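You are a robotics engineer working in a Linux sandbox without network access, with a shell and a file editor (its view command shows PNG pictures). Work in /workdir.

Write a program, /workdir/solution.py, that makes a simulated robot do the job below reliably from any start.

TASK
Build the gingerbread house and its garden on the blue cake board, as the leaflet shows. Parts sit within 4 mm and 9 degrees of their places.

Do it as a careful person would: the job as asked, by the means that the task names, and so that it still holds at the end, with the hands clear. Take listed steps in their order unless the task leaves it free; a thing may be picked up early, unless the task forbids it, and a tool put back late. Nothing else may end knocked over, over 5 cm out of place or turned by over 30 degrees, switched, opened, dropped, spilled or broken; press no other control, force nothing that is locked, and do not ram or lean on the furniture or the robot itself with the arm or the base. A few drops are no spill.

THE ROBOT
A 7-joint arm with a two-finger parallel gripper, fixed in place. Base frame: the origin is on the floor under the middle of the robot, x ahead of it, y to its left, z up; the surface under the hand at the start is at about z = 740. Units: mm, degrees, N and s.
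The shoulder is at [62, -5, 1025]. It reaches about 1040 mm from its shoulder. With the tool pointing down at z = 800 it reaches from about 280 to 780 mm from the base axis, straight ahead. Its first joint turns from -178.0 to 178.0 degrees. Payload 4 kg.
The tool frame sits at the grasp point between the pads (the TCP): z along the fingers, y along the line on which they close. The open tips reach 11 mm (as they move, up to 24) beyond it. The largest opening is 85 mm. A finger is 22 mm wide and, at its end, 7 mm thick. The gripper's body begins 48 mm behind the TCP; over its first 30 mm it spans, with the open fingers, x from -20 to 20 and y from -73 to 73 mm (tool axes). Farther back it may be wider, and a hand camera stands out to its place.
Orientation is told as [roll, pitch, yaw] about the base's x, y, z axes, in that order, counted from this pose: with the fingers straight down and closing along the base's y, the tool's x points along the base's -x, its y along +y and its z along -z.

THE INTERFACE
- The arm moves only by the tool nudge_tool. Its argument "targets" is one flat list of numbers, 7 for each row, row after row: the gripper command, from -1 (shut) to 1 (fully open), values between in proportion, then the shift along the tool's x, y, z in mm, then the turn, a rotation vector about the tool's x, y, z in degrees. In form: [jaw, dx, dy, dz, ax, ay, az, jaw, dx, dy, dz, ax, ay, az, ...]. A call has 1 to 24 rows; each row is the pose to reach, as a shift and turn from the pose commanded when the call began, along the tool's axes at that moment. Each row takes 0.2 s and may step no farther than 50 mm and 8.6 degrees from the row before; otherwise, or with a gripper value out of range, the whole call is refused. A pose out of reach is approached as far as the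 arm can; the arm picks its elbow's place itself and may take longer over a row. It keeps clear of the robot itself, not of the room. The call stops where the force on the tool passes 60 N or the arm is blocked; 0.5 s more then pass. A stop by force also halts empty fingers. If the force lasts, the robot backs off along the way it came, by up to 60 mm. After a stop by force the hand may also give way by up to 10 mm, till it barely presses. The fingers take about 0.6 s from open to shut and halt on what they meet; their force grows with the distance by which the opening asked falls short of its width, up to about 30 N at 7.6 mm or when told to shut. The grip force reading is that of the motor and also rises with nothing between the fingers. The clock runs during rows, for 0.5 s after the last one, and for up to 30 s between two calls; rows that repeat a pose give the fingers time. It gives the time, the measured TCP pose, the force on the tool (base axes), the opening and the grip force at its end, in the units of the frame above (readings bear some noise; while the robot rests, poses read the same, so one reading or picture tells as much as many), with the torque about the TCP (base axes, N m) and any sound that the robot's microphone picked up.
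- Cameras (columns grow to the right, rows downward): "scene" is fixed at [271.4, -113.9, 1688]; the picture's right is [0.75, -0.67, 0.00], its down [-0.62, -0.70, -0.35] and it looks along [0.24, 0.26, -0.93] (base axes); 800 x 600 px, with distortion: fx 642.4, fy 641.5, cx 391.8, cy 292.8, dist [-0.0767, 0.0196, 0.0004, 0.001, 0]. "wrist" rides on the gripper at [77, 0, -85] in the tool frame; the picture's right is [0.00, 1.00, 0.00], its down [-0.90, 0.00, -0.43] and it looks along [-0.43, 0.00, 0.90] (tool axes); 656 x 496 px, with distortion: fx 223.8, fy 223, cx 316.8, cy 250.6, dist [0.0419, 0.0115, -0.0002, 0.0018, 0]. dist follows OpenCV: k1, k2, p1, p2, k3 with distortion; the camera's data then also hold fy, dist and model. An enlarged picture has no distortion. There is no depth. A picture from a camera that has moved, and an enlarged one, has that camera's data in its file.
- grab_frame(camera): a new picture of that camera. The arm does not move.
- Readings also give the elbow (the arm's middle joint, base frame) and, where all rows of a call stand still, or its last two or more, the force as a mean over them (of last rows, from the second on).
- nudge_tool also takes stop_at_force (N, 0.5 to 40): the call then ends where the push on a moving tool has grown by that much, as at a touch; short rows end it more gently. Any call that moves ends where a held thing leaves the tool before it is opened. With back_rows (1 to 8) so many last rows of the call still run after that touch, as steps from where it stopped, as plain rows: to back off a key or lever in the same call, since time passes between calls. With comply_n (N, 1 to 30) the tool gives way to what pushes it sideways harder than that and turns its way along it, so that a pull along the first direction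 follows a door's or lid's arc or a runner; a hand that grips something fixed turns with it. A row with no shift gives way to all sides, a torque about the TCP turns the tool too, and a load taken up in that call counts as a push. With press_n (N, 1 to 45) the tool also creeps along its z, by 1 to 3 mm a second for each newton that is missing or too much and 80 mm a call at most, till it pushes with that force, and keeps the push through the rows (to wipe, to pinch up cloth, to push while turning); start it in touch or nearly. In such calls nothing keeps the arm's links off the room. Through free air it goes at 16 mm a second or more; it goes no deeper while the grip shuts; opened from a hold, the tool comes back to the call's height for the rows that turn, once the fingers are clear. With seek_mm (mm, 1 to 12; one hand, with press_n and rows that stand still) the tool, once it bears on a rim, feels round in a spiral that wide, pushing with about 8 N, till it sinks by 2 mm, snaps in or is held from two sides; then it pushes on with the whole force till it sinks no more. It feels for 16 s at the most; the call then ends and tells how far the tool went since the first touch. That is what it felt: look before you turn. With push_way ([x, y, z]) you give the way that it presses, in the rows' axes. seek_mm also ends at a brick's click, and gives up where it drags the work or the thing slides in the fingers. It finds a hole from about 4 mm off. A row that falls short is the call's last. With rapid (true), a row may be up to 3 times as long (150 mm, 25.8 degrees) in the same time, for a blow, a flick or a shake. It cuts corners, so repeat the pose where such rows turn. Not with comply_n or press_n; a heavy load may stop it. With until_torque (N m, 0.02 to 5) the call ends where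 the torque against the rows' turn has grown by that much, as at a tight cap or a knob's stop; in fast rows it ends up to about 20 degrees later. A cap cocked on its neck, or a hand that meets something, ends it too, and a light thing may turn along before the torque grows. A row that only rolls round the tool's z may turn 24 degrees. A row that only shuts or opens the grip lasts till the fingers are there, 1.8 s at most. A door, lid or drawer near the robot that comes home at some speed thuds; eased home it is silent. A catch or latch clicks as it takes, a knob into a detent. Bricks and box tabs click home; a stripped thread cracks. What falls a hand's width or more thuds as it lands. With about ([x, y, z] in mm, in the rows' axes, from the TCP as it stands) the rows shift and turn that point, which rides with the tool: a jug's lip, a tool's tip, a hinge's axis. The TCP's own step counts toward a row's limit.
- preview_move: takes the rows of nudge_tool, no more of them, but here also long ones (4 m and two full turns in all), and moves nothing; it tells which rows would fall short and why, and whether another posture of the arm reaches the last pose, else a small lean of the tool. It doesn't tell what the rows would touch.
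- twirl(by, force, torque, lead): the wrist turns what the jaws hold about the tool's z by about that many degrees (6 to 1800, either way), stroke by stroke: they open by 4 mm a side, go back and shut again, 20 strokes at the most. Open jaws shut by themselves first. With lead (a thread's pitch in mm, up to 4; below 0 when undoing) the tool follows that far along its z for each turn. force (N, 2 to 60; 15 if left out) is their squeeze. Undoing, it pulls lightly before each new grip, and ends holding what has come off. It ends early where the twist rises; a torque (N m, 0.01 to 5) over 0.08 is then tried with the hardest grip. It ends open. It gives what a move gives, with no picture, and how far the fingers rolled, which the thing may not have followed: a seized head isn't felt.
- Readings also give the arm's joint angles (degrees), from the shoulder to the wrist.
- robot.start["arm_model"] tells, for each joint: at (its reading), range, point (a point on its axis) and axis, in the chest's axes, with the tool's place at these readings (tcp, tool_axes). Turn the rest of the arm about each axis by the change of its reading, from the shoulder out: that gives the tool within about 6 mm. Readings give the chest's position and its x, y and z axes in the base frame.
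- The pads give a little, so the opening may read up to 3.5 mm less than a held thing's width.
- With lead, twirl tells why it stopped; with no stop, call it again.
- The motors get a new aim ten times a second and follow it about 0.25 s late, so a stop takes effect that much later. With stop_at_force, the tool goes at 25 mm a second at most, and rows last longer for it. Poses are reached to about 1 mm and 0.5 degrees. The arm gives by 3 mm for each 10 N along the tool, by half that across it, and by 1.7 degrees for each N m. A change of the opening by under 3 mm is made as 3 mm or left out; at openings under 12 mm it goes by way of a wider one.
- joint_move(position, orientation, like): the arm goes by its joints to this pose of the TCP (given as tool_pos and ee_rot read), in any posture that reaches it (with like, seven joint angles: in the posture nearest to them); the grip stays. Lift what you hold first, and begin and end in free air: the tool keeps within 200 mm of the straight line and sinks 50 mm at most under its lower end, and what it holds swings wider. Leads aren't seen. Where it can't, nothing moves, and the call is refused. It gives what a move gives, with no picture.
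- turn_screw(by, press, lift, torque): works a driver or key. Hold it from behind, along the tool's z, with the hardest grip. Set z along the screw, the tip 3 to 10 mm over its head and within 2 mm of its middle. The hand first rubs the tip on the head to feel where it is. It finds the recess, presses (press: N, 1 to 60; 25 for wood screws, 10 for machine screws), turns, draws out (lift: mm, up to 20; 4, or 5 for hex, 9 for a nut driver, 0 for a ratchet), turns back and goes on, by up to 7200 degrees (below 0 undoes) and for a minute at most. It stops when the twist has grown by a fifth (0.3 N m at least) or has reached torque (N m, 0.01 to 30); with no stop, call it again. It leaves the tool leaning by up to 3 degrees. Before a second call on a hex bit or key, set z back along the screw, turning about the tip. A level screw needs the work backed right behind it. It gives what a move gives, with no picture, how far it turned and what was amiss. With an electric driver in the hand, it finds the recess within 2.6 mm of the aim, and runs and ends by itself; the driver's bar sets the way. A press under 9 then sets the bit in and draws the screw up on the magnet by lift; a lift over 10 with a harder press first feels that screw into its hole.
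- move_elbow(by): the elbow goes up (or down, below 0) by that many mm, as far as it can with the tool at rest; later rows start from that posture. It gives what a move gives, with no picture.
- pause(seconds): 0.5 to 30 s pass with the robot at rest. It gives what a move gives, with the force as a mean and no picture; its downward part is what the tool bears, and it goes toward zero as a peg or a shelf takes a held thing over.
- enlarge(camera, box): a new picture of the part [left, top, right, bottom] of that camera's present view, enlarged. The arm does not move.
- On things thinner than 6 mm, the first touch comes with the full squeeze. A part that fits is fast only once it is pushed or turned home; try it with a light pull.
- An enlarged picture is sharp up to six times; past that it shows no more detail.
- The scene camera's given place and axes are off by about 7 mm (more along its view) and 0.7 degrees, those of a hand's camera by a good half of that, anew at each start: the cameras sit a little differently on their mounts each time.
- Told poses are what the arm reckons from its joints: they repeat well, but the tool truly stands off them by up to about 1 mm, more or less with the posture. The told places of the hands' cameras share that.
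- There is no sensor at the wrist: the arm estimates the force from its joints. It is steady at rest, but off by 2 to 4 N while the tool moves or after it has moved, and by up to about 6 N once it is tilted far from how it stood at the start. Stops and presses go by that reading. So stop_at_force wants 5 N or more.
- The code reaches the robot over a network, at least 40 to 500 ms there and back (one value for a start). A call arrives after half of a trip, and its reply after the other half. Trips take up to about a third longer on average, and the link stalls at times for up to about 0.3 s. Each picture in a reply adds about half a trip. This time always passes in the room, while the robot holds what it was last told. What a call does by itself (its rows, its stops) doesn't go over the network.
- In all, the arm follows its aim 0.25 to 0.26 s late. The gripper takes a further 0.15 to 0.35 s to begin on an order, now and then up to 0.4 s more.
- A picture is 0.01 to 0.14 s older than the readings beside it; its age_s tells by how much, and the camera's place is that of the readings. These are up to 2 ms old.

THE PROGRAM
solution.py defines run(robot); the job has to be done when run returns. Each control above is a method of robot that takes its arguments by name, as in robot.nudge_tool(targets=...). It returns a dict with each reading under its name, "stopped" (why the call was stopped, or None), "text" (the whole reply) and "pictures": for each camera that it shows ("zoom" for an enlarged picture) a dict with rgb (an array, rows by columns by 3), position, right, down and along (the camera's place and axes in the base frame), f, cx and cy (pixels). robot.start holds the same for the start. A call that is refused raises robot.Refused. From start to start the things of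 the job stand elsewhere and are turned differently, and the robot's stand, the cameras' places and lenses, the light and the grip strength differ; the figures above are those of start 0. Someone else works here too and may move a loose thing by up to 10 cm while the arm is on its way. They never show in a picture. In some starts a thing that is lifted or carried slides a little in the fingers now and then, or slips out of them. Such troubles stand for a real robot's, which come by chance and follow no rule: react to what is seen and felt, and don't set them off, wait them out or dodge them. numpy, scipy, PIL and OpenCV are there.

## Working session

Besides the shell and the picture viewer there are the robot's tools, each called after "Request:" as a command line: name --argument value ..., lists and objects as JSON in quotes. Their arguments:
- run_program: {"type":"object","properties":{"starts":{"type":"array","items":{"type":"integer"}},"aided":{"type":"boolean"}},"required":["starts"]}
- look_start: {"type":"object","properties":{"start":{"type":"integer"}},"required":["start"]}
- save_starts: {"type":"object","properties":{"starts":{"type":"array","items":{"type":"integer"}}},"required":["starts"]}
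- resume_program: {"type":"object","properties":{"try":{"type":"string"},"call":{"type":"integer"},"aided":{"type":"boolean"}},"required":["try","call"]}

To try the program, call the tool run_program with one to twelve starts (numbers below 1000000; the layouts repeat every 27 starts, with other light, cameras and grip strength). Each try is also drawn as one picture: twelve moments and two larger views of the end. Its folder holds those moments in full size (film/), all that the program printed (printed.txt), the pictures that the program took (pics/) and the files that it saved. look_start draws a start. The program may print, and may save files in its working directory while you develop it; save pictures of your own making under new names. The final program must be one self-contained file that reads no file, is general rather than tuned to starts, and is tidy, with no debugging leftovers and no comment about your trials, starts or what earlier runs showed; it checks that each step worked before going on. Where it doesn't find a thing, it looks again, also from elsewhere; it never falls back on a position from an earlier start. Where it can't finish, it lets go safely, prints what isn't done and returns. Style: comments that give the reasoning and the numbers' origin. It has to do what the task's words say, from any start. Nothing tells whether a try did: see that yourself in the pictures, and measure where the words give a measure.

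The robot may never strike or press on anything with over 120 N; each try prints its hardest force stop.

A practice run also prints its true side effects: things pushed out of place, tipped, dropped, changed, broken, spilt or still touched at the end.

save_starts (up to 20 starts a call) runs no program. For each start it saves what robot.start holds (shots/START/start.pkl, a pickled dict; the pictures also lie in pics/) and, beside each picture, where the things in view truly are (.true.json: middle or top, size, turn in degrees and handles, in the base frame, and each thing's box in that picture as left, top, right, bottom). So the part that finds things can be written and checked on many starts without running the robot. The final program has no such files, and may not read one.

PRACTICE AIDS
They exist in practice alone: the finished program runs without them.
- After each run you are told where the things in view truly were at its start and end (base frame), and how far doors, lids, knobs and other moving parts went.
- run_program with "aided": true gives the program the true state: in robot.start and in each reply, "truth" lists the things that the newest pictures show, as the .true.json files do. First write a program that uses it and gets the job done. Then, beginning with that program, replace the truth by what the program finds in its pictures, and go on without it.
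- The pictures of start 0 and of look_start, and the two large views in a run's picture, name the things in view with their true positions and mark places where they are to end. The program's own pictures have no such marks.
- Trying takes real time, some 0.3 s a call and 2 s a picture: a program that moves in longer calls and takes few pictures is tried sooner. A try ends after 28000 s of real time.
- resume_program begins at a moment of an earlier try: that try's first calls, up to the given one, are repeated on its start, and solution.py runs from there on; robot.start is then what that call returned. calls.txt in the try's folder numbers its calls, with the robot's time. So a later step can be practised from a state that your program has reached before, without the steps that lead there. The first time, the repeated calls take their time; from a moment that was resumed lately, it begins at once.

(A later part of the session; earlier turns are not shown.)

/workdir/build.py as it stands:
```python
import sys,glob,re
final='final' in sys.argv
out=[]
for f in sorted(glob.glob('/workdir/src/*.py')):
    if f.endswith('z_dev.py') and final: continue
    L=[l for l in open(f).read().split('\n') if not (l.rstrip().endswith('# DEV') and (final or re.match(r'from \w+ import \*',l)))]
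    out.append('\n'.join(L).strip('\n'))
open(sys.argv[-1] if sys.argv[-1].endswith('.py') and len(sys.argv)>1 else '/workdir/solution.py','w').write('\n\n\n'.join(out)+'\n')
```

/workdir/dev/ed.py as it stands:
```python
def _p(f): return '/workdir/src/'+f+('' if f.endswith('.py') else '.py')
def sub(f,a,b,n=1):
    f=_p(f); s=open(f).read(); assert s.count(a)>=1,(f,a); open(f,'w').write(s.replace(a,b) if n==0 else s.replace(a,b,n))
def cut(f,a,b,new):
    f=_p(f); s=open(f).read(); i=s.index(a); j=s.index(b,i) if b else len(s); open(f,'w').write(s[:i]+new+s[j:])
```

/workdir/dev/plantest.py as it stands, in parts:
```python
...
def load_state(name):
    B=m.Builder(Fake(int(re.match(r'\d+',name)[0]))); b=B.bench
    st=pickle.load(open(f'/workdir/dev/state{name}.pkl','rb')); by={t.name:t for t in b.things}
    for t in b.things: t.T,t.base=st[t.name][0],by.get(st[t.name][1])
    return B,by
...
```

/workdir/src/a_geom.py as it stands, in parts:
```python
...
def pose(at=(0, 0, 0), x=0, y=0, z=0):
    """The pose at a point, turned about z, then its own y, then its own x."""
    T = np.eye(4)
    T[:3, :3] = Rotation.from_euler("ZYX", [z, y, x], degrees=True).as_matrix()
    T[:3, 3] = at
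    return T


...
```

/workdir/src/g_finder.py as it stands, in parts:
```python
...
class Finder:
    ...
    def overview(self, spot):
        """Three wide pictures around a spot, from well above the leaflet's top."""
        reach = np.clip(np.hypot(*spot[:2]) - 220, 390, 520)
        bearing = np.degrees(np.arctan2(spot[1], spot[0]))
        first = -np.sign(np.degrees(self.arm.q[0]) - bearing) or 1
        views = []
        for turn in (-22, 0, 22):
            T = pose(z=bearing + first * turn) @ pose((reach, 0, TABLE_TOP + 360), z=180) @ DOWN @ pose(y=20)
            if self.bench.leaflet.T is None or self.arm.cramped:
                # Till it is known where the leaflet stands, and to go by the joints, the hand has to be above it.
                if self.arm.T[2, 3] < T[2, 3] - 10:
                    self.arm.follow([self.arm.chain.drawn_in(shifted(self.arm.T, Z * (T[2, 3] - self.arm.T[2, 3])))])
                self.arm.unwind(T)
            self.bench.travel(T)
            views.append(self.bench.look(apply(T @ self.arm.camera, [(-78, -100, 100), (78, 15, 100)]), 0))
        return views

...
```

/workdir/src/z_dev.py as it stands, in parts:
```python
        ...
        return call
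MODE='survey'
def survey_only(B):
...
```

```bash
cd /workdir && sed -i "s/^MODE='survey'/MODE='full'/" src/z_dev.py && python build.py; for s in 69 71 5 17; do sed -n 3,5p runs/038_start$s/log.txt | cut -c1-150; sed -n 3,3p runs/038_start$s/calls.txt; grep SETBACK runs/038_start$s/log.txt; done; cat src/a_geom.py
```

```text
[4/1]    arm [-113.5, 445.0, 1100.1] [0.0, 0.0, 0.0] o85.1 g0.1 F[0.7, -0.1, 0.8] q[92, 26, -32, 67, 14, 91, 58]   [-0.4 -0.3 -0.1  0.   0.   0. ]
[8/1]    arm [52.6, 407.9, 1100.1] [0.0, 20.2, -97.4] o85.1 g0.1 F[1.3, 1.7, 1.8] q[76, 0, -17, 101, 4, 60, -12]   None
[10/1]    arm [53.5, 407.7, 1099.8] [-0.1, 19.7, -97.5] o85.1 g0.1 F[1.1, 1.4, 1.1] q[76, 0, -17, 100, 4, 61, -12]   [-0.21  0.49  0.14  0.07 -0.3   0
3 8.1 s joint_move
[4/1]    arm [-137.9, 438.5, 1099.7] [0.1, 0.1, 0.0] o85.3 g0.0 F[0.2, 1.3, 0.4] q[91, 28, -41, 66, 18, 92, 52]   [-0.2 -0.3  0.3 -0.1  0.   0. ]
[8/1]    arm [18.1, 389.6, 1100.3] [0.0, 20.1, -92.6] o85.3 g0.1 F[0.5, 0.8, -1.7] q[90, -3, -9, 103, 4, 60, -12]   None
[10/1]    arm [18.1, 389.7, 1100.2] [0.0, 20.1, -92.5] o85.3 g0.0 F[0.6, 0.8, -1.6] q[90, -3, -9, 103, 4, 60, -12]   [ 0.18  0.24 -0.15  0.04  0.1  -0
3 8.2 s joint_move
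[3/1]    arm [-76.7, 460.6, 1100.1] [0.0, 0.0, 0.0] o85.1 g0.2 F[-1.7, 1.7, -0.9] q[92, 25, -25, 66, 10, 90, 65]   [-0.   0.1 -0.1  0.   0.   0. ]
[8/1]    arm [113.6, 438.0, 1099.8] [-0.1, 19.9, -104.4] o85.1 g0.0 F[-0.4, 0.3, -0.8] q[86, 4, 2, 96, 3, 60, -10]   None
[10/1]    arm [113.9, 437.0, 1099.9] [-0.1, 19.9, -104.4] o85.1 g0.0 F[-1.5, 0.7, 0.5] q[86, 4, 2, 96, 3, 60, -10]   [-0.42  0.63 -0.05  0.14 -0.1  -0
3 8.3 s joint_move
[4/1]    arm [-94.5, 364.1, 1099.4] [0.0, 0.1, 0.0] o85.1 g0.1 F[-0.5, 0.2, 0.3] q[71, 20, -59, 83, 17, 87, 50]   [-0.6  0.1  0.6  0.  -0.   0. ]
[8/1]    arm [21.5, 389.4, 1099.5] [0.1, 20.0, -93.1] o85.1 g0.0 F[-1.4, -0.3, -1.1] q[94, -3, -5, 103, 4, 60, -13]   None
[10/1]    arm [20.2, 389.1, 1100.8] [0.2, 20.0, -93.1] o85.1 g0.1 F[-0.3, 0.2, -0.3] q[94, -3, -5, 103, 4, 61, -13]   [-0.08 -0.76 -0.88 -0.21 -0.    
3 8.0 s joint_move
import collections
import contextlib
import copy
import itertools
from functools import lru_cache

import cv2
import numpy as np
from scipy.spatial.transform import Rotation

# ------------------------------------------------------------------ poses
# A pose is a 4 x 4 matrix; lengths are in mm and angles in degrees.

X, Y, Z = np.eye(3)


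def pose(at=(0, 0, 0), x=0, y=0, z=0):
    """The pose at a point, turned about z, then its own y, then its own x."""
    T = np.eye(4)
    T[:3, :3] = Rotation.from_euler("ZYX", [z, y, x], degrees=True).as_matrix()
    T[:3, 3] = at
    return T


def twist(v):
    """The pose of a shift v[:3] and a rotation vector v[3:]."""
    T = np.eye(4)
    T[:3, :3] = Rotation.from_rotvec(v[3:], degrees=True).as_matrix()
    T[:3, 3] = v[:3]
    return T


def untwist(T):
    return np.r_[T[:3, 3], Rotation.from_matrix(T[:3, :3]).as_rotvec(degrees=True)]


def inv(T):
    return np.linalg.inv(T)


def apply(T, points):
    """Points carried by one pose, or by each of a stack of poses."""
    moved = np.asarray(points, float) @ np.swapaxes(T[..., :3, :3], -1, -2)
    return moved + (T[:3, 3] if T.ndim == 2 else T[..., None, :3, 3])


def shifted(T, by):
    T = T.copy()
    T[..., :3, 3] += by
    return T


def unit(v):
    return v / np.linalg.norm(v, axis=-1, keepdims=True).clip(1e-9)


def angle(a, b):
    return np.degrees(np.arccos(np.clip(np.sum(unit(a) * unit(b), -1), -1, 1)))


def apart(A, B):
    """The distance and the turn between two poses."""
    v = untwist(inv(A) @ B)
    return np.linalg.norm(v[:3]), np.linalg.norm(v[3:])


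def heading(T):
    return np.degrees(np.arctan2(T[1, 0], T[0, 0]))


def between(A, B, share):
    """The pose so far along the straight line and the shortest turn from A to B."""
    return A @ twist(untwist(inv(A) @ B) * share)


# ------------------------------------------------------------------ solids

class Shape:
    """An outline in x-z, drawn out to y = +-half, or spun round z if half is None.

    It gives signed distances (for clearance and for what hides what) and the
    edges that a camera would see (for fitting to pictures).
    """

    def __init__(self, outline, half, colour, at=None):
        P = np.array(outline, float)
        if np.sum(P[:, 0] * np.roll(P[:, 1], -1) - P[:, 1] * np.roll(P[:, 0], -1)) < 0:
            P = P[::-1]
        self.outline, self.half, self.colour = P, half, colour
        self.T = np.eye(4) if at is None else at
        self.back = inv(self.T)
        (x0, z0), (x1, z1) = P.min(0), P.max(0)
        self.low = np.array([-x1, -x1, z0] if half is None else [x0, -half, z0])
        self.high = np.array([x1, x1 if half is None else half, z1])
        self.corners = apply(self.T, list(itertools.product(*zip(self.low, self.high))))
        self.sides = np.roll(P, -1, 0) - P
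        self.normals = unit(self.sides[:, ::-1] * [1, -1])
        self.cell = max(0.2, np.ptp(P, axis=0).max() / 500)
        self._field = None
        self._sample_edges(max(1.5, np.ptp(P, axis=0).max() / 70))

    def moved(self, T):
        other = copy.copy(self)
        other.T, other.back, other.corners = T @ self.T, inv(T @ self.T), apply(T, self.corners)
        return other

    def _sample_edges(self, step):
        P, N = self.outline, self.normals
        counts = np.maximum(1, np.round(np.linalg.norm(self.sides, axis=1) / step)).astype(int)
        side = np.repeat(np.arange(len(P)), counts)
        share = np.concatenate([(np.arange(n) + 0.5) / n for n in counts])
        self.rim, self.rim_normals = P[side] + self.sides[side] * share[:, None], N[side]
        sharp = np.sum(N * np.roll(N, 1, 0), 1) < 0.9

        def lift(v, y=0.0):
            return np.c_[v[:, 0], np.full(len(v), y), v[:, 1]]

        # Each entry: points, tangents, the normals of the two faces that meet
        # there, and whether they meet sharply enough to show as a crease.
        edges = []
        if self.half is None:
            for i in np.flatnonzero(sharp & (P[:, 0] > 0.5)):
                n = max(12, int(2 * np.pi * P[i, 0] / step))
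                R = Rotation.from_euler("z", np.arange(n)[:, None] * 2 * np.pi / n)
                p, a, b = lift(np.array([P[i], N[i - 1], N[i]]))
                edges.append((R.apply(p), R.apply(Y), R.apply(a), R.apply(b), np.ones(n, bool)))
        else:
            n = len(side)
            for s in (-1, 1):
                edges.append((lift(self.rim, s * self.half), lift(unit(self.sides[side])),
                              lift(N[side]), np.tile(s * Y, (n, 1)), np.ones(n, bool)))
            n = max(2, int(2 * self.half / step))
            for y in ((np.arange(n) + 0.5) / n * 2 - 1) * (self.half - 0.5):
                edges.append((lift(P, y), np.tile(Y, (len(P), 1)), lift(np.roll(N, 1, 0)), lift(N), sharp))
        self.edges = [np.concatenate(c) for c in zip(*edges)]

    def _flat_distance(self, u):
        """Signed distance to the outline, from a raster with a 3 mm margin."""
        origin = self.outline.min(0) - 3
        if self._field is None:
            outline = self.outline
            if self.half is None:
                outline = np.where((outline[:, :1] < 0.01) & (X[:2] > 0), -10.0, outline)
            w, h = ((np.ptp(self.outline, axis=0) + 6) / self.cell).astype(int) + 1
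            mask = np.zeros((h, w), np.uint8)
            cv2.fillPoly(mask, [np.round((outline - origin) / self.cell * 16).astype(np.int32)], 1, shift=4)
            outside, inside = (cv2.distanceTransform(m, cv2.DIST_L2, 5) for m in (1 - mask, mask))
            self._field = (outside - np.maximum(inside - 1, 0)) * self.cell
        g = (u - origin) / self.cell
        k = np.clip(np.round(g), 0, np.array(self._field.shape[::-1]) - 1).astype(int)
        beyond = np.maximum(np.linalg.norm(g - k, axis=-1) - 1, 0) * self.cell
        return self._field[k[..., 1], k[..., 0]] + beyond

    def local_distance(self, p):
        if self.half is None:
            return self._flat_distance(np.stack([np.hypot(p[..., 0], p[..., 1]), p[..., 2]], -1))
        a, b = self._flat_distance(p[..., ::2]), np.abs(p[..., 1]) - self.half
        return np.where((a > 0) & (b > 0), np.hypot(a, b), np.maximum(a, b))

    def hides(self, points, eye, depth):
        """Whether the line from each point to the eye goes over depth into the shape."""
        p = apply(self.back, points)
        d = apply(self.back, eye) - p
        length = np.linalg.norm(d, axis=1)
        d = d / length[:, None] + 1e-9
        grow = max(0.0, -depth)
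        a, b = (self.low - grow - p) / d, (self.high + grow - p) / d
        near, far = np.minimum(a, b).max(1).clip(0.5), np.minimum(np.maximum(a, b).min(1), length)
        hidden = far > near
        i = np.flatnonzero(hidden)
        if len(i):
            n = int(np.clip((far - near)[i].max() / 1.5, 6, 40))
            s = near[i, None] + (far - near)[i, None] * (np.arange(n) + 0.5) / n
            hidden[i] = self.local_distance(p[i, None] + s[..., None] * d[i, None]).min(1) < -depth
        return hidden

    def contour(self, eye):
        """Edge points facing the eye, their outward normals across the line of sight, and
        which of them lie on the silhouette; all in the body's frame. The normals are
        shortened as much as the edges are by the view."""
        e = apply(self.back, eye)
        p, m, rim = self._straight_edges(e)
        if self.half is None:
            q, n = self._round_edges(e)
            p, m, rim = np.r_[p, q], np.r_[m, n], np.r_[rim, np.ones(len(q), bool)]
        return apply(self.T, p), m @ self.T[:3, :3].T, rim

    def _straight_edges(self, e):
        if not self.edges:
            return np.zeros((0, 3)), np.zeros((0, 3)), np.zeros(0, bool)
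        p, t, a, b, sharp = self.edges
        ray = unit(e - p)
        fa, fb = np.sum(a * ray, 1), np.sum(b * ray, 1)
        rim = fa * fb < 0
        m = np.cross(t, ray)
        # A crease beside a face seen at a grazing angle can't be told from the
        # silhouette next to it, and an edge seen end on has no direction.
        keep = (rim | (sharp & (np.minimum(fa, fb) > 0.12))) & (np.linalg.norm(m, axis=1) > 0.2)
        m = m * np.where(np.sum(m * (a + b), 1) < 0, -1, 1)[:, None]
        return p[keep], m[keep], rim[keep]

    def _round_edges(self, e):
        (r, z), (nr, nz) = self.rim.T, self.rim_normals.T
        c = (nr * r - nz * (e[2] - z)) / (nr * np.hypot(e[0], e[1]) + 1e-9)
        ok = (np.abs(c) < 1) & (r > 0.3)
        turn = np.arctan2(e[1], e[0]) + np.r_[np.arccos(c[ok]), -np.arccos(c[ok])]
        r, z, nr, nz = (np.tile(v[ok], 2) for v in (r, z, nr, nz))
        return (np.c_[r * np.cos(turn), r * np.sin(turn), z],
                np.c_[nr * np.cos(turn), nr * np.sin(turn), nz])

    def facets(self):
        """Flat polygons that together cover the shape from any side, in the body's frame."""
        if self.half is None:
            rings = [[(r * c, r * s, z) for r, z in self.outline] for c, s in arc((0, 0), 1, 0, 180, 8)]
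            return [apply(self.T, ring + [(-x, -y, z) for x, y, z in ring[::-1]]) for ring in rings]
        a, b = (apply(self.T, np.insert(self.outline, 1, y, 1)) for y in (-self.half, self.half))
        return [a, b, *np.stack([a, np.roll(a, 1, 0), np.roll(b, 1, 0), b], 1)]

    def skin(self, step):
        """Points all over the surface, about step apart, in the body's frame."""
        rim = np.concatenate([p + np.arange(0, 1, 1 / np.ceil(np.linalg.norm(d) / step + 1e-9))[:, None] * d
                              for p, d in zip(self.outline, self.sides)])
        rim = rim[np.sort(np.unique(np.round(rim / step * 2), axis=0, return_index=True)[1])]
        if self.half is None:
            points = [(r * np.cos(a), r * np.sin(a), z) for r, z in rim
                      for a in np.linspace(0, 2 * np.pi, int(2 * np.pi * r / step) + 3, endpoint=False)]
        else:
            ys = np.linspace(-self.half, self.half, int(2 * self.half / step) + 2)
            grid = np.mgrid[self.low[0] + step / 2:self.high[0]:step, self.low[2] + step / 2:self.high[2]:step]
            grid = grid.reshape(2, -1).T
            face = grid[self._flat_distance(grid) < -step / 3]
            points = [(x, y, z) for x, z in rim for y in ys] + [(x, y, z) for x, z in face for y in ys[[0, -1]]]
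        return apply(self.T, points)


class Ball(Shape):
    def __init__(self, radius, colour, at=None):
        super().__init__(arc((0, 0), radius, -90, 90, 16), None, colour, at)
        self.radius, self.edges = radius, []

    def _round_edges(self, e):
        way, lean = unit(e), self.radius / np.linalg.norm(e)
        u = unit(np.cross(way, [0.3, 0.5, 0.8]))
        a = np.linspace(0, 2 * np.pi, 48, endpoint=False)[:, None]
        n = lean * way + np.sqrt(1 - lean ** 2) * (np.cos(a) * u + np.sin(a) * np.cross(way, u))
        return self.radius * n, n


def arc(centre, radius, start, end, n):
    a = np.radians(np.linspace(start, end, n + 1))
    return list(np.array(centre) + radius * np.c_[np.cos(a), np.sin(a)])


def mirrored(right):
    """A whole outline from its right half, given from the bottom to the top."""
    return [tuple(p) for p in right] + [(-x, z) for x, z in right[::-1] if x > 1e-6]


def block(x0, x1, y0, y1, z0, z1, colour):
    return Shape([(x0, z0), (x1, z0), (x1, z1), (x0, z1)], (y1 - y0) / 2, colour, pose((0, (y0 + y1) / 2, 0)))


class Solid:
    """A rigid set of shapes."""

    def __init__(self, shapes):
        self.shapes = shapes
        corners = np.concatenate([s.corners for s in shapes])
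        self.low, self.high = corners.min(0), corners.max(0)
        self.middle = (self.low + self.high) / 2
        self.radius = np.linalg.norm(self.high - self.middle)

    def distance(self, points, cap):
        """Signed distance of points in the solid's frame, or cap where it is more."""
        d = np.full(points.shape[:-1], float(cap))
        near = np.all((points > self.low - cap) & (points < self.high + cap), -1)
        if near.any():
            p = points[near]
            best = np.full(len(p), float(cap))
            for s in self.shapes:
                i = np.all((p > s.corners.min(0) - cap) & (p < s.corners.max(0) + cap), 1)
                if i.any():
                    best[i] = np.minimum(best[i], s.local_distance(apply(s.back, p[i])))
            d[near] = best
        return d

    def hides(self, points, eye, depth):
        way = unit(eye - points)
        along = np.sum((self.middle - points) * way, 1).clip(0)
        miss = np.linalg.norm(points + way * along[:, None] - self.middle, axis=1)
        i = np.flatnonzero(miss < self.radius + max(0, -depth))
        hidden = np.zeros(len(points), bool)
        for s in self.shapes if len(i) else []:
            hidden[i] |= s.hides(points[i], eye, depth)
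        return hidden

    @lru_cache(maxsize=None)
    def skin(self, step):
        """Surface points and their colours."""
        sets = [s.skin(step) for s in self.shapes]
        points = np.concatenate(sets)
        colours = np.concatenate([np.full(len(p), s.colour) for p, s in zip(sets, self.shapes)])
        outer = self.distance(points, 1) > -0.8
        return points[outer], colours[outer]

    @lru_cache(maxsize=None)
    def patches(self, count):
        """So many points spread evenly over the surface, with their normals and colours."""
        points, colours = self.skin(max(1.0, self.radius / 40))
        chosen = np.random.default_rng(0).permutation(len(points))[:count]
        points = points[chosen]
        slope = [self.distance(points + 0.6 * way, 3) - self.distance(points - 0.6 * way, 3) for way in (X, Y, Z)]
        return points, unit(np.transpose(slope)), colours[chosen]


def joined(things):
    """One solid made of several (solid, pose) pairs."""
    return Solid([s.moved(T) for solid, T in things for s in solid.shapes])
```

```bash
cd /workdir && cat src/b_models.py
```

```text
from a_geom import *  # DEV

# ------------------------------------------------------------------ the hand

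PAD = 7.0          # a finger's thickness at its end
LINK = 57.1        # the length of the links on which a finger swings


def tip(opening):
    """How far the finger tips reach past the TCP: 11 mm when open, 24 when shut."""
    return 0.94 * np.sqrt(LINK ** 2 - (opening / 2 - 5.2) ** 2) - 29.6


def link(a, b, radius):
    """The outline of a bar with round ends."""
    way = np.degrees(np.arctan2(b[1] - a[1], b[0] - a[0]))
    return arc(a, radius, way + 90, way + 270, 4) + arc(b, radius, way - 90, way + 90, 4)


@lru_cache(maxsize=None)
def fingers(opening):
    """Both fingers with their four-bar linkages, in the tool frame."""
    y, z = opening / 2, tip(opening)
    swing = 33.4 - np.degrees(np.arcsin((y - 5.2) / LINK))
    knee = arc((30.6, -83.1), 31.8, swing, swing, 1)[0]
    pad = [(-11, z - 37.5), (11, z - 37.5), *arc((7, z - 4), 4, 0, 90, 3), *arc((-7, z - 4), 4, 90, 180, 3)]
    back = [(y + 5, z - 5), (y + 13, z - 5), (y + 15, z - 36), (y + 27, z - 45), (y + 25, z - 56), (y + 5, z - 46)]
    bars = ((back, 7.5), (link((y + 7.8, z - 44.4), (12.7, -76.6), 6.5), 18.5),
            (link((y + 25.7, z - 50.9), knee, 6.5), 13.5), (link(knee, (30.6, -83.1), 8), 13.5))
    shapes = []
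    for side in (-1, 1):
        shapes.append(Shape(pad, PAD / 2, None, pose((0, side * (y + PAD / 2), 0))))
        shapes += [Shape(outline, half, None, pose(z=90 * side)) for outline, half in bars]
    return Solid(shapes)


# The gripper's base, the wrist, the hand camera and the module behind it.
WRIST = Solid([
    Shape([(0, -66), (20, -66), (39, -80), (39, -145), (48, -150), (48, -330), (0, -330)], None, None),
    block(35, 103, -20, 20, -125, -76, None),
    block(35, 80, -48, 48, -175, -140, None),
])
WRIST_LENGTH = 310     # from the TCP to the middle of the wrist
CAMERA = (77, 0, -85)


@lru_cache(maxsize=None)
def finger_tips(opening):
    """Points on the rims of the pads' ends."""
    rim = [*arc((7, -4), 4, 0, 90, 2), (3.5, 0), (0, 0), (11, -9), (11, -14), (11, -19)]
    return np.array([(sx * x, sy * (opening / 2 + y), tip(opening) + z)
                     for x, z in rim for y in (0, PAD / 2, PAD) for sx in (-1, 1) for sy in (-1, 1)])


@lru_cache(maxsize=None)
def hand_points(opening):
    return np.r_[fingers(opening).skin(5)[0], WRIST.skin(12)[0]]


# ------------------------------------------------------------------ the kit
# Sizes are those of the kit's parts. A plate's frame is at the middle of its foot,
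# with z up and y through its thickness.

THICK = 7.0
TABLE_TOP = 740.0
SOCKET_TOP = 14.4


def plate(right, colour="ginger"):
    return Solid([Shape(mirrored(right), THICK / 2, colour)])


def rails(at, half, colour):
    """Two chamfered rails that leave 0.55 mm on each side of a plate."""
    profile = [(4.05, 0), (7.6, 0), (7.6, 9.3), (5.5, 9.3), (4.05, 7.5)]
    return [Shape(profile, half, colour, at @ pose(z=turn)) for turn in (90, -90)]


def stops(at, x):
    """The two blocks that close a slot's ends."""
    return [block(x, x + 2.35, -7.55, 7.55, 0, 7.4, "white").moved(at @ pose(z=turn)) for turn in (0, 180)]


def socket(at, colour):
    return [Shape([(2.8, 0), (7.7, 0), (6.5, SOCKET_TOP), (3.9, SOCKET_TOP), (2.8, 10.7)], None, colour, at)]


# Places on the board: its frame is at the middle of its top, y from the garden to the house.
HOUSE = pose((0, 52, 0))
FRONT, BACK = (HOUSE @ pose((0, y, 0)) for y in (-39, 39))
WALLS = [HOUSE @ pose((x, 0, 0), z=90) for x in (-44, 44)]
TREE = pose((-88, -32, 0))
FIGURE_SLOT = pose((82, -30, 0))
FENCE_SLOTS = [pose((x, -98, 0)) for x in (-72, 72)]
SOCKETS = [pose((x, -58, 0)) for x in (-24, 24)]

BOARD_THICK = 14.0
BOARD_TOP = TABLE_TOP + BOARD_THICK
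# The slab's rim is rounded, so that its upper edge shows 1.7 mm under the top.
BOARD = Solid([block(-129.7, 129.7, -117.2, 117.2, -BOARD_THICK, -1.7, "blue"),
               block(-127, 127, -114.5, 114.5, -2, 0, "edgeless")] + sum(
    [rails(at, 32.9, "white") + stops(at, 52.4) for at in (FRONT, BACK)]
    + [rails(at, 24.8, "white") for at in WALLS]
    + [rails(TREE @ pose((x, 0, 0)), 10.35, "white") for x in (-18.55, 18.55)] + [stops(TREE, 30.4)]
    + [rails(FIGURE_SLOT, 18.7, "white") + stops(FIGURE_SLOT, 20.3)]
    + [rails(at, 31.9, "white") + stops(at, 33.4) for at in FENCE_SLOTS]
    + [socket(at, "white") for at in SOCKETS], []))

# The two holders: frames at the middle of their tops, x along their length.
HOLDER_THICK = 10.0
HOLDER_SLAB = block(-162.5, 162.5, -67.5, 67.5, -HOLDER_THICK, 0, "wood")
SLOTS = [pose((45 * k, 0, 0), z=90) for k in range(-3, 4)]
FENCE_RESTS = [pose((x, 0, 0), z=90) for x in (-140, -98)]
ROOF_RESTS = [pose((x, 0, 0)) for x in (-35, 57)]
STICK_RESTS = [pose((135, y, 0)) for y in (-46, 46)]
SLOTTED = Solid([HOLDER_SLAB] + sum([rails(at, 32, "wood") for at in SLOTS], []))
FLAT = Solid([HOLDER_SLAB] + sum([rails(at, 30, "wood") for at in FENCE_RESTS]
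                                 + [socket(at, "wood") for at in STICK_RESTS], []))

# The leaflet is an A3 card that leans back by 27 degrees; its frame is at the middle
# of its lower edge, y away from the reader.
CARD = Shape([(-210, 0), (210, 0), (210, 297), (-210, 297)], 0.5, "white", pose(x=-27))
LEAFLET = Solid([CARD])
LEAFLET_ROOM = Solid([Shape([(-3, 0), (195, 0), (140, 272), (130, 272)], 218, None, pose(z=90))])

GABLE = [(50, 0), (50, 48.4), (59.2, 55.0), (66.5, 64.3), (62.8, 66.7), (57.3, 61.2), (0, 106)]
TIERS = [(29, 0), (29, 11.5), (19.6, 28.2), (24.3, 28.2), (14.7, 47.4), (18.8, 47.4)]
PITCH = 38.0       # of the gables' slopes
STICK = 57.0       # from the middle of a lollipop's head to the end of its stick

WINDOW = plate(GABLE)
DOOR = plate(arc((0, 34.2), 13.1, 90, 0, 6) + [(13.1, 0)] + GABLE)
SIDE = plate([(34.5, 0), (34.5, 62)])
FORKED = plate(TIERS + [(9.8, 66), (6.1, 66), (4.15, 62.4), (4.15, 34), (0, 34)], "green")
POINTED = plate([(0, 35.7), (4.15, 35.7), (4.15, 3.6), (6.1, 0)] + TIERS + [(0.3, 86)], "green")
FIGURE = plate([(0, 19), (5.4, 0), (18.9, 0), (18.9, 11), (11, 29), (11, 36)] + arc((20.3, 40.7), 4.7, -90, 90, 6)
               + [(5, 47.5)] + arc((0, 56.8), 11, -50, 90, 8))
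FENCE = plate([(32, 0), (32, 26.4), (24, 33.2), (16, 26.4), (8, 33.2), (0, 26.4)])
ROOF = Solid([block(-34.6, 34.6, -54, 54, 0, THICK, "ginger"),
              Shape([(0, 7), (8.9, 7), (8.7, 19), (7.4, 22.5), (4.5, 25.3), (0, 25.3)], None, "red")])
CHIMNEY = Solid([Shape(mirrored([(0, 12.3), (15.9, 0), (15.9, 33.3)]), 10.9, "ginger"),
                 block(-16.2, 16.2, -11.2, 11.2, 33.3, 36.5, "white")])


def lollipop(colour):
    """Its frame is at the middle of the head, with the stick along -z."""
    band = Shape([(0, -2.6), (11, -2.6), (11, 2.6), (0, 2.6)], None, colour)
    stick = Shape([(0, -STICK), (2, -STICK), (2, -9), (0, -9)], None, "white")
    return Solid([Ball(10.1, colour), band, stick])
```

```bash
cd /workdir && cat src/c_vision.py
```

```text
from b_models import *  # DEV

# ------------------------------------------------------------------ pictures

# Colours as ranges of u = log(red / green) and v = log(green / blue), which
# hardly change with shade. They hold once the camera's cast is taken out.
COLOURS = {
    "ginger": ((0.38, 0.90), (0.33, 3.0)),
    "green": ((-3.0, -0.20), (0.28, 3.0)),
    "blue": ((-0.50, -0.09), (-0.35, 0.0)),
    "white": ((-0.09, 0.13), (-0.10, 0.22)),
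    "wood": ((0.10, 0.37), (0.19, 0.75)),
    "red": ((0.85, 3.0), (-0.60, 0.45)),
    "yellow": ((0.05, 0.45), (0.90, 5.0)),
}
# Toward its outline, glossy sugar mirrors its surroundings and pales to these.
PALE = {"red": ((0.15, 3.0), (-0.60, 0.20)), "yellow": ((-0.02, 0.45), (0.25, 5.0))}
BLUE_CHROMA = np.array([-0.20, -0.125])   # the board under neutral light
WOOD_CHROMA = np.array([0.12, 0.24])      # and the table


def within(value, low, high, soft=0.04):
    return np.clip(np.minimum(value - low, high - value) / (2 * soft) + 0.5, 0, 1)


def sample(image, uv):
    """The image at these pixel places, 0 outside it."""
    flat = uv.reshape(-1, 2).astype(np.float32)
    padded = np.zeros((-(-max(len(flat), 1) // 1024) * 1024, 2), np.float32)
    padded[:len(flat)] = flat
    out = cv2.remap(image, padded.reshape(-1, 1024, 2), None, cv2.INTER_LINEAR)
    return out.reshape(-1, *image.shape[2:])[:len(flat)].reshape(uv.shape[:-1] + image.shape[2:])


def camera_pose(picture):
    T = np.eye(4)
    T[:3, :3] = Rotation.from_matrix(np.c_[picture["right"], picture["down"], picture["along"]]).as_matrix()
    T[:3, 3] = picture["position"]
    return T


class View:
    """An undistorted picture and the pose it was taken from.

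    screens are the (solid, pose) pairs of the robot that may stand in its way;
    wobble is how far (mm) it may be shifted against other views.
    """

    def __init__(self, picture, T, cast=(0, 0), screens=(), wobble=0.3):
        self.rgb, self.f = picture["rgb"], picture["f"]
        self.centre = np.array([picture["cx"], picture["cy"]])
        self.size = np.array(self.rgb.shape[1::-1])
        self.T, self.cast, self.screens, self.wobble = T, cast, list(screens), wobble
        self._cache = {}

    @property
    def eye(self):
        return self.T[:3, 3]

    def project(self, points):
        p = (points - self.eye) @ self.T[:3, :3]
        return self.f * p[..., :2] / p[..., 2:].clip(1) + self.centre

    def ray(self, uv):
        d = (np.asarray(uv) - self.centre) / self.f
        return np.concatenate([d, np.ones_like(d[..., :1])], -1) @ self.T[:3, :3].T

    def on_level(self, uv, z):
        ray = self.ray(uv)
        return self.eye + ray * (z - self.eye[2]) / ray[..., 2:]

    def scale(self, points):
        """Pixels per mm at these points."""
        return self.f / ((points - self.eye) @ self.T[:3, 2]).clip(1)

    def frames(self, points, margin=3):
        uv = self.project(points)
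        return np.all((uv > margin) & (uv < self.size - 1 - margin), -1)

    def sees(self, points, others=()):
        """Which points are in the picture with neither the robot nor others before them."""
        seen = self.frames(points)
        for things, depth in ((self.screens, -1.0), (others, 0.3)):
            for solid, T in things:
                i = np.flatnonzero(seen)
                if len(i):
                    back = inv(T)
                    seen[i] = ~solid.hides(apply(back, points[i]), apply(back, self.eye), depth)
        return seen

    def shift(self, by):
        """Correct the pose that the picture was taken from."""
        self.T, self.screens = by @ self.T, [(solid, by @ T) for solid, T in self.screens]

    def _kept(self, key, make):
        if key not in self._cache:
            self._cache[key] = make()
        return self._cache[key]

    @lru_cache(maxsize=12)
    def smooth(self, blur):
        return cv2.GaussianBlur(self.rgb.astype(np.float32), (0, 0), blur)

    def chroma(self):
        def make():
            log = np.log(self.smooth(1.0) + 6)
            return log[..., :2] - log[..., 1:] - np.float32(self.cast)
        return self._kept("chroma", make)

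    def colour(self, name):
        """How much each pixel is of this colour, 0 to 1."""
        def make():
            (u, v), uv = COLOURS[name], self.chroma()
            share = within(uv[..., 0], *u) * within(uv[..., 1], *v)
            # The black fingers are as colourless as icing.
            return share * within(self.smooth(1.0)[..., 1], 50, 999, 15) if name == "white" else share
        return self._kept(name, make)

    def cover(self, things, colour=None):
        """The pixels covered by these things, or by their shapes that may be of one colour."""
        mask = np.zeros(self.rgb.shape[:2], np.uint8)
        for solid, T in things:
            for shape in solid.shapes:
                if colour is None or shape.colour in (None, colour):
                    drawn = [self.project(apply(T, facet)).clip(-9000, 9000) for facet in shape.facets()]
                    if shape.half is None:
                        drawn = [cv2.convexHull(np.concatenate(drawn).astype(np.float32))]
                    for polygon in drawn:
                        cv2.fillPoly(mask, [np.round(polygon).astype(np.int32)], 1)
        return mask

    def forget(self):
        self._cache = {}


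# ------------------------------------------------------------------ fitting a solid to pictures

SWELL = 0.15       # mm by which blur may move a whole silhouette in or out


class Edges:
    """The edges of a solid that a view should show, in the solid's frame."""

    def __init__(self, solid, T, view, others):
        eye = apply(inv(T), view.eye)
        found = [(s.colour, *s.contour(eye)) for s in solid.shapes if s.colour in COLOURS]
        colour = np.concatenate([np.full(len(p), c) for c, p, _, _ in found])
        p, m, rim = (np.concatenate(c) for c in list(zip(*found))[1:])
        length, m = np.linalg.norm(m, axis=1), unit(m)
        # Both sides of an edge have to be in sight for it to be measured.
        seen = view.sees(apply(T, p + 0.15 * m), [(solid, T), *others])
        for side in (-0.8, 0.8):
            seen[seen] = view.sees(apply(T, p + side * m)[seen], others)
        self.view, self.colour, self.p, self.m, self.rim = view, colour[seen], p[seen], m[seen], rim[seen]
        self.length = length[seen]
        # A silhouette before something of its own colour need not show.
        self.plain = self.rim.copy()
        outside = view.project(apply(T, self.p + 0.8 * self.m))
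        for name in set(self.colour) & {"ginger", "green"}:
            self.plain &= (self.colour != name) | (sample(view.cover(others, name), outside) == 0)
        for name in set(self.colour) & set(PALE):
            i, beyond = self.colour == name, self.p + 0.3 * self.m
            own = Solid([s for s in solid.shapes if s.colour == name])
            self.rim[i] &= ~own.hides(beyond[i] + 40 * unit(beyond[i] - eye), eye, 0)
            self.plain &= self.rim

    def measure(self, T, reach):
        """Scan across each edge and score every place where the picture has one."""
        view, n = self.view, len(self.p)
        p, m = apply(T, self.p), self.m @ T[:3, :3].T
        self.pixel = 1 / view.scale(p)
        step = np.maximum(reach / 9, 0.8 * self.pixel)
        blur = float(np.clip(2 ** np.round(np.log2(np.median(step / self.pixel) * 0.7)), 0.5, 4))
        taps = np.arange(-13, 14)
        line = p[:, None] + (step[:, None] * taps)[..., None] * m[:, None]
        along = np.cross(m, unit(p - view.eye)) * np.maximum(self.pixel * 1.5, 0.35)[:, None]
        uv = np.stack([view.project(line + k * along[:, None]) for k in (-1, 0, 1)])
        rgb = sample(view.smooth(blur), uv).mean(0)
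        inside = np.zeros((n, len(taps)), np.float32)
        for name in set(self.colour):
            i = self.colour == name
            inside[i] = sample(view.colour(name), uv[:, i]).mean(0)
            if name in PALE:
                chroma = sample(view.chroma(), uv[:, i]).mean(0)
                pale = within(chroma[..., 0], *PALE[name][0]) * within(chroma[..., 1], *PALE[name][1])
                inside[i] = np.maximum(inside[i], 0.8 * pale)
        # A change of hue counts for more than one of brightness, which shadows also give.
        change = rgb[:, 2:] - rgb[:, :-2]
        level = rgb[:, 2:] + rgb[:, :-2] + 30
        relative = 2 * change / level
        # In deep shade the grain and its smoothing blur the edges, so these count for less.
        self.weight = self.length * (rgb[:, 10:17].max((1, 2)) / 80).clip(0.2, 1) ** 2
        contrast = np.abs(relative.mean(2)) + 3 * relative.std(2)
        strength = np.linalg.norm(change, axis=2) + 3 * (relative.std(2) * level.mean(2))
        a, b, c = strength[:, 1:-3], strength[:, 2:-2], strength[:, 3:-1]
        peak = (b >= a) & (b > c) & view.frames(line, 1)[:, 3:-3]
        self.places = step[:, None] * (taps[3:-3] + (0.5 * (a - c) / (a - 2 * b + c - 1e-6)).clip(-0.5, 0.5))
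        before = np.maximum(inside[:, :-6], inside[:, 1:-5])
        after = np.minimum(inside[:, 6:], inside[:, 5:-1])
        fitting = np.where(self.rim[:, None], (0.05 + before) * (1 - 0.65 * after), 0.4 * before * after)
        self.scores = peak * fitting * np.clip((contrast[:, 2:-2] - 0.03) / 0.15, 0, 1)

    def match(self, moved, spread):
        """For edges moved so far since the scan: the gap to the likeliest place, and its score."""
        gaps = self.places - moved[:, None]
        spread = np.maximum(spread, self.pixel)[:, None]
        best = np.argmax(self.scores / (1 + (gaps / spread) ** 2) ** 2, 1)
        rows = np.arange(len(best))
        return gaps[rows, best], self.scores[rows, best]


class Fit:
    """A pose found in pictures. quality is the share of the silhouette that lies on edges
    of the right colour, weakest the least such share on any of its sides, and count the number
    of edge points looked at. support is a finer measure, for choosing between fits: it
    also weighs how near and how clear the edges are. mount corrects the camera's pose."""

    def __init__(self, T, quality=0.0, weakest=0.0, count=0, support=0.0, mount=None):
        self.T, self.quality, self.weakest, self.count = T, quality, weakest, count
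        self.support, self.mount = support, mount


def levers(T, p, m):
    """How a small shift and turn in the frame T move the points p along m."""
    p, m = apply(inv(T), p), m @ T[:3, :3]
    return np.c_[m, np.radians(np.cross(p, m))]


def fit(solid, T, views, freedom, others=(), reach=4.0, pivot=None, mount=None):
    """Move a solid from T until its edges lie on those in the views.

    freedom gives how far it may be expected to shift and turn along the axes of
    pivot (by default its own). With mount, the same for the camera on its mount,
    which is then solved for as well. The scans narrow from reach to 0.8 mm.
    """
    grip = np.eye(4) if pivot is None else inv(T) @ pivot
    first = T @ grip
    spreads = [freedom, np.full(6, 1e-4) if mount is None else mount]
    spreads += [np.full(3, v.wobble if len(views) > 1 else 1e-4) for v in views]
    # Blur makes silhouettes look a little swollen or shrunk, which must not pass for distance.
    spreads.append([SWELL])
    stiffness = 1 / np.concatenate(spreads).astype(float) ** 2
    state = np.zeros(len(stiffness))
    reaches = [reach * 0.55 ** k for k in range(8) if reach * 0.55 ** k > 1.0] + [0.8, 0.8]
    edges = []
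    for k, span in enumerate(reaches):
        # A camera that is off by a pose sees what a true one would of a solid moved the other way.
        seen = [v.T @ inv(shifted(twist(state[6:12]), state[12 + 3 * i:15 + 3 * i])) @ inv(v.T) @ T
                for i, v in enumerate(views)]
        if k in (0, len(reaches) - 3):
            edges = [Edges(solid, S, v, [(o, S @ inv(T) @ P) for o, P in others]) for S, v in zip(seen, views)]
        used = []
        for i, (e, S) in enumerate(zip(edges, seen)):
            if len(e.p) > 3:
                e.measure(S, span)
                p, m = apply(S, e.p), e.m @ S[:3, :3].T
                J = np.zeros((len(p), len(state)))
                J[:, :6], J[:, 6:12] = levers(S @ grip, p, m), -levers(e.view.T, p, m)
                J[:, 12 + 3 * i:15 + 3 * i], J[:, -1] = J[:, 6:9], e.rim
                used.append((e, J))
        if not used:
            return Fit(T)
        step = np.zeros(len(state))
        for spread in span * np.array([0.8, 0.55, 0.4, 0.3]):
            H, g = np.diag(stiffness), -stiffness * state
            for e, J in used:
                gap, score = e.match(J @ step + e.rim * state[-1], spread)
                # Neighbouring points share their errors, hence the floor of 0.4 mm.
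                noise = 0.4 ** 2 + (1.5 * e.pixel) ** 2 + (0.5 * spread) ** 2
                w = e.weight * score / noise / (1 + (gap / np.maximum(spread, e.pixel)) ** 2) ** 2
                H, g = H + (J.T * w) @ J, g + (J.T * w) @ (gap + J @ step)
            step = np.linalg.solve(H, g)
        T = T @ grip @ twist(step[:6]) @ inv(grip)
        state = state + step
        state[:6] = untwist(inv(first) @ T @ grip)
    tally = []
    for e, J in used:
        gap, score = e.match(J[:, :-1] @ step[:-1] + e.rim * state[-1], 0.3)
        hit = (np.abs(gap) < np.maximum(0.6, 1.2 * e.pixel)) & (score > 0.12)
        right, down = (e.m @ T[:3, :3].T @ e.view.T[:3, :2]).T
        side = np.round(np.arctan2(down, right) / (np.pi / 2)) % 4
        close = score / (1 + (gap / np.maximum(0.4, e.pixel)) ** 2) ** 2
        tally.append(np.c_[hit * e.weight, close * e.weight, e.weight, side][e.plain])
    hits, close, weights, side = np.concatenate(tally).T
    sides = [hits[side == k].sum() / weights[side == k].sum() for k in range(4) if weights[side == k].sum() > 1.5]
    count = weights.sum()
    # The 15 makes a fit that rests on few points count for less.
    return Fit(T, hits.sum() / max(count, 1), min(sides, default=0), count, close.sum() / (count + 15), twist(state[6:12]))


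# ------------------------------------------------------------------ searching pictures for a solid

class Pattern:
    """Fields of colour seen from above, to be searched for like a solid. Each is given by its
    colour and two opposite corners, between which it rises along y; all count the same."""

    def __init__(self, *fields):
        self.colours = np.array([colour for colour, _, _ in fields])
        self.corners = np.array([corners for _, *corners in fields], float)
        self.middle, self.radius = self.corners.mean((0, 1)), np.abs(self.corners).max()

    def patches(self, count):
        field = np.arange(count) % len(self.colours)
        first, second = self.corners[field].transpose(1, 0, 2)
        shares = np.random.default_rng(0).random((count, 2))[:, [0, 1, 1]]
        return first + shares * (second - first), np.tile(Z, (count, 1)), self.colours[field]


class Clues:
    """Where some views show each colour, apart from what known things account for. If the
    size of what is sought is given, much larger patches (a basket, a card) count for little."""

    def __init__(self, views, known=(), size=None):
        self.views, self.known, self.size, self.maps = views, known, size, {}

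    def map(self, view, colour, blur):
        """+1 where the view has the colour, -1 where it hasn't and 0 where that tells
        nothing, smoothed over blur mm at the height of the work."""
        key = (id(view), colour, blur)
        if key not in self.maps:
            scale = view.f / max(60, view.eye[2] - TABLE_TOP - 30)
            if blur:
                # Only one smoothing is needed at a time, and the maps are large.
                self.maps = {k: kept for k, kept in self.maps.items() if k[2] in (0, blur)}
                self.maps[key] = cv2.GaussianBlur(self.map(view, colour, 0), (0, 0), blur * scale)
            else:
                taken = view.cover(self.known, colour) | view.cover(view.screens)
                free = 1 - cv2.dilate(taken, np.ones((int(2 * scale) * 2 + 1,) * 2, np.uint8))
                share = view.colour(colour) * free
                if self.size:
                    share = share * (1 - cv2.blur(share, (int(2.5 * self.size * scale) * 2 + 1,) * 2))
                self.maps[key] = 2 * share - free
        return self.maps[key]

    def spots(self, colour, points, blur, count):
        """Those of the points at which the views agree best on this colour."""
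        votes = np.array([sample(self.map(v, colour, blur), v.project(points)) for v in self.views])
        total = votes.sum(0) / np.sqrt(np.abs(votes).sum(0) + 1)
        best = np.argsort(-total)[:count]
        return points[best[total[best] > 0]]

    def likeness(self, solid, poses, blur, count=160):
        """For each pose, how well the solid's colours would cover those of the views.
        Each patch counts by the area that it turns to the camera."""
        points, normals, colours = solid.patches(count)
        total = np.zeros(len(poses))
        for first in range(0, len(poses), 4000):
            T = poses[first:first + 4000]
            for view in self.views:
                C = (inv(view.T) @ T).astype(np.float32)
                p = points.astype(np.float32) @ np.swapaxes(C[:, :3, :3], 1, 2) + C[:, None, :3, 3]
                uv = view.f * p[..., :2] / p[..., 2:].clip(1) + view.centre.astype(np.float32)
                way = -np.einsum("nji,nj->ni", C[:, :3, :3], unit(C[:, :3, 3]))
                facing = (way @ normals.T).clip(0)
                for colour in set(colours):
                    i = colours == colour
                    shown = sample(self.map(view, colour, blur), uv[:, i])
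                    total[first:first + 4000] += np.sum(shown * facing[:, i], 1)
        return total / len(points)

    def hunt(self, solid, poses, spread, keep=5, count=160):
        """The likeliest few poses of a solid, climbing from the best of those given.

        spread tells how far the given ones lie apart: shifts along, and turns
        about, the base's axes. Steps and smoothing shrink together.
        """
        if not len(poses):
            return []
        blur = max(1.0, 0.6 * spread[0])
        poses = distinct(solid, poses, self.likeness(solid, poses, blur, count), 4 * keep)
        random = np.random.default_rng(0)
        for share in (0.7, 0.5, 0.5, 0.3, 0.3, 0.15, 0.15):
            steps = random.normal(size=(len(poses), 40, 6)) * np.array(spread) * share
            steps[:, 0] = 0
            tries = np.repeat(poses[:, None], 40, 1)
            middles = apply(poses, [solid.middle])
            R = Rotation.from_rotvec(steps[..., 3:].reshape(-1, 3), degrees=True).as_matrix().reshape(-1, 40, 3, 3)
            tries[..., :3, :3] = R @ tries[..., :3, :3]
            tries[..., :3, 3] = middles + steps[..., :3] - tries[..., :3, :3] @ solid.middle
            scores = self.likeness(solid, tries.reshape(-1, 4, 4), max(1.0, blur * share), 3 * count).reshape(-1, 40)
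            poses = tries[np.arange(len(poses)), scores.argmax(1)]
        return list(distinct(solid, poses, scores.max(1), keep))


def distinct(solid, poses, scores, count):
    """The best poses, without those that nearly repeat a better one."""
    poses = poses[np.argsort(-scores)[:3000]]
    marks = apply(poses, [solid.middle, solid.middle + solid.radius * Z, solid.middle + solid.radius * X])
    chosen, free = [], np.ones(len(poses), bool)
    while free.any() and len(chosen) < count:
        chosen.append(free.argmax())
        free &= np.linalg.norm(marks - marks[chosen[-1]], axis=2).max(1) > 0.4 * solid.radius
    return poses[chosen]


def grid(centre, reach, step, levels):
    """Points step apart within reach of a centre, at each of the given heights."""
    xy = np.mgrid[-reach:reach:step, -reach:reach:step].reshape(2, -1).T
    xy = xy[np.linalg.norm(xy, axis=1) < reach] + centre[:2]
    return np.concatenate([np.c_[xy, np.full(len(xy), z)] for z in levels])


def spun(anchor, places, turn, stances=(np.eye(4),)):
    """All the poses with a solid's point anchor at one of the places: in each of the
    stances and at headings turn degrees apart."""
    turns = np.array([pose(z=yaw) @ S @ pose(-np.array(anchor)) for S in stances for yaw in np.arange(0, 360, turn)])
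    poses = np.repeat(turns[None], len(places), 0)
    poses[..., :3, 3] += np.reshape(places, (-1, 1, 3))
    return poses.reshape(-1, 4, 4)
```

```bash
cd /workdir && ls runs/037_start92 | grep -v jpg; cat runs/037_start92/printed.txt | cut -c1-300; ls runs/037_start92/film runs/037_start92/pics | head -30; cat build.py dev/sum.py; du -sh runs; df -h /workdir | tail -1
```

```text
calls.txt
film
film.png
log.txt
pics
printed.txt
solution.py
tape.txt
All parts are in their places.
runs/037_start92/film:
00_0s.png
01_28s.png
02_46s.png
03_90s.png
04_111s.png
05_145s.png
06_176s.png
07_227s.png
08_266s.png
09_335s.png
10_398s.png
11_485s.png

runs/037_start92/pics:
000_scene.json
000_scene.png
000_wrist.json
000_wrist.png
005_zoom.json
005_zoom.png
007_zoom.json
007_zoom.png
010_zoom.json
010_zoom.png
013_zoom.json
013_zoom.png
015_zoom.json
015_zoom.png
021_zoom.json
import sys,glob,re
final='final' in sys.argv
out=[]
for f in sorted(glob.glob('/workdir/src/*.py')):
    if f.endswith('z_dev.py') and final: continue
    L=[l for l in open(f).read().split('\n') if not (l.rstrip().endswith('# DEV') and (final or re.match(r'from \w+ import \*',l)))]
    out.append('\n'.join(L).strip('\n'))
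open(sys.argv[-1] if sys.argv[-1].endswith('.py') and len(sys.argv)>1 else '/workdir/solution.py','w').write('\n\n\n'.join(out)+'\n')
"""one line a try, with what was out of the ordinary"""
import sys,re,json,numpy as np
for d in sys.argv[1:]:
    L=[l.rstrip() for l in open(d+'/log.txt') if '   arm' not in l or 'stopp' in l]; out=[]; part=None; n=0
    for l in L:
        t=l[1:l.index('/')]; s=l[l.index(']')+2:]
        if s.startswith('plan'):
            part=re.match(r'plan ([a-z ]+) ',s)[1]; n+=1; c=float(s[len(part)+6:].split()[0])
            if c>7 or 'holder' in s: out.append(t+' '+s)
        elif s.startswith('left ') and s[5].isdigit():
            a=s.split(); 
            if float(a[1])>2.6 or float(a[2])>(6.5 if 'lolli' in part else 2.5): out.append(t+' '+part+': '+s)
        elif s.startswith('hold '):
            m=re.search(r'true-est \[(.*?)\] tilt (\d+)/(\d+)',s); q=float(s[6:10])
            if m:
                e=np.array(m[1].split(),float)
                if np.abs(e).max()>2.4 or abs(int(m[2])-int(m[3]))>1+('lolli' in part) or q<0.6: out.append(t+' '+part+': '+s[:27]+' '+s[s.index('true-est'):][:45])
            elif q<0.6: out.append(t+' '+part+': '+s[:27])
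        elif s.startswith(('SETBACK','slid','   arm')): out.append(t+' '+s[:150])
    print('==',d,'plans',n,'end',L[-1].split()[0]); print('\n'.join('   '+o for o in out[:int(__import__('os').environ.get('N',14))]))
2.4G	runs
/dev/vda        252G  4.8G   77G   6% /
```

```bash
cd /workdir && python - <<'E'
import sys; sys.path.insert(0,'/workdir/dev')
from ed import *
sub('g_finder.py','''        first = -np.sign(np.degrees(self.arm.q[0]) - bearing) or 1
        views = []
        for turn in (-22, 0, 22):
            T = pose(z=bearing + first * turn) @''','''        # The nearer end comes first, but the other one if the arm has just balked.
        way = 1 if (np.degrees(self.arm.q[0]) < bearing) != self.arm.cramped else -1
        views = []
        for turn in (-22, 0, 22):
            T = pose(z=bearing + way * turn) @''')
E
python build.py final /tmp/final.py; python build.py; cat > dev/unused.py <<'E'
import ast,sys,collections,builtins
src=open(sys.argv[1]).read(); t=ast.parse(src)
use=collections.Counter()
for n in ast.walk(t):
    if isinstance(n,ast.Name) and isinstance(n.ctx,ast.Load): use[n.id]+=1
    if isinstance(n,ast.Attribute) and isinstance(n.ctx,ast.Load): use[n.attr]+=1
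for n in ast.walk(t):
    if isinstance(n,(ast.FunctionDef,ast.ClassDef)) and not use[n.name] and not n.name.startswith('__'): print('unused def',n.name,n.lineno)
    if isinstance(n,ast.Name) and isinstance(n.ctx,ast.Store) and not use[n.id] and n.id!='_': print('unused name',n.id,n.lineno)
    if isinstance(n,ast.Attribute) and isinstance(n.ctx,ast.Store) and not use[n.attr]: print('unused attr',n.attr,n.lineno)
    if isinstance(n,ast.FunctionDef):
        loads={m.id for m in ast.walk(n) if isinstance(m,ast.Name) and isinstance(m.ctx,ast.Load)}
        for a in n.args.args:
            if a.arg not in loads and a.arg!='self': print('unused arg',n.name,a.arg)
        for m in ast.walk(n):
            if isinstance(m,ast.Name) and isinstance(m.ctx,ast.Store) and m.id not in loads and m.id!='_': print('unused local',n.name,m.id)
defined={n.id for n in ast.walk(t) if isinstance(n,ast.Name) and isinstance(n.ctx,ast.Store)}|{n.name for n in ast.walk(t) if isinstance(n,(ast.FunctionDef,ast.ClassDef,ast.ExceptHandler))}|{n.arg for n in ast.walk(t) if isinstance(n,ast.arg)}|{a.asname or a.name for n in ast.walk(t) if isinstance(n,(ast.Import,ast.ImportFrom)) for a in n.names}|set(dir(builtins))
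for n in ast.walk(t):
    if isinstance(n,ast.Name) and n.id not in defined: print('UNDEFINED',n.id,n.lineno)
for i,l in enumerate(src.split('\n')):
    if len(l)>120: print('long',i+1,len(l))
print(len(src.split('\n')),'lines')
E
python dev/unused.py /tmp/final.py
```

```text
unused def run 2257
unused name LEAFLET 441
unused def on_level 535
long 755 123
long 1234 122
long 1287 124
long 1622 122
long 1843 123
long 1975 122
long 1976 121
2265 lines
```

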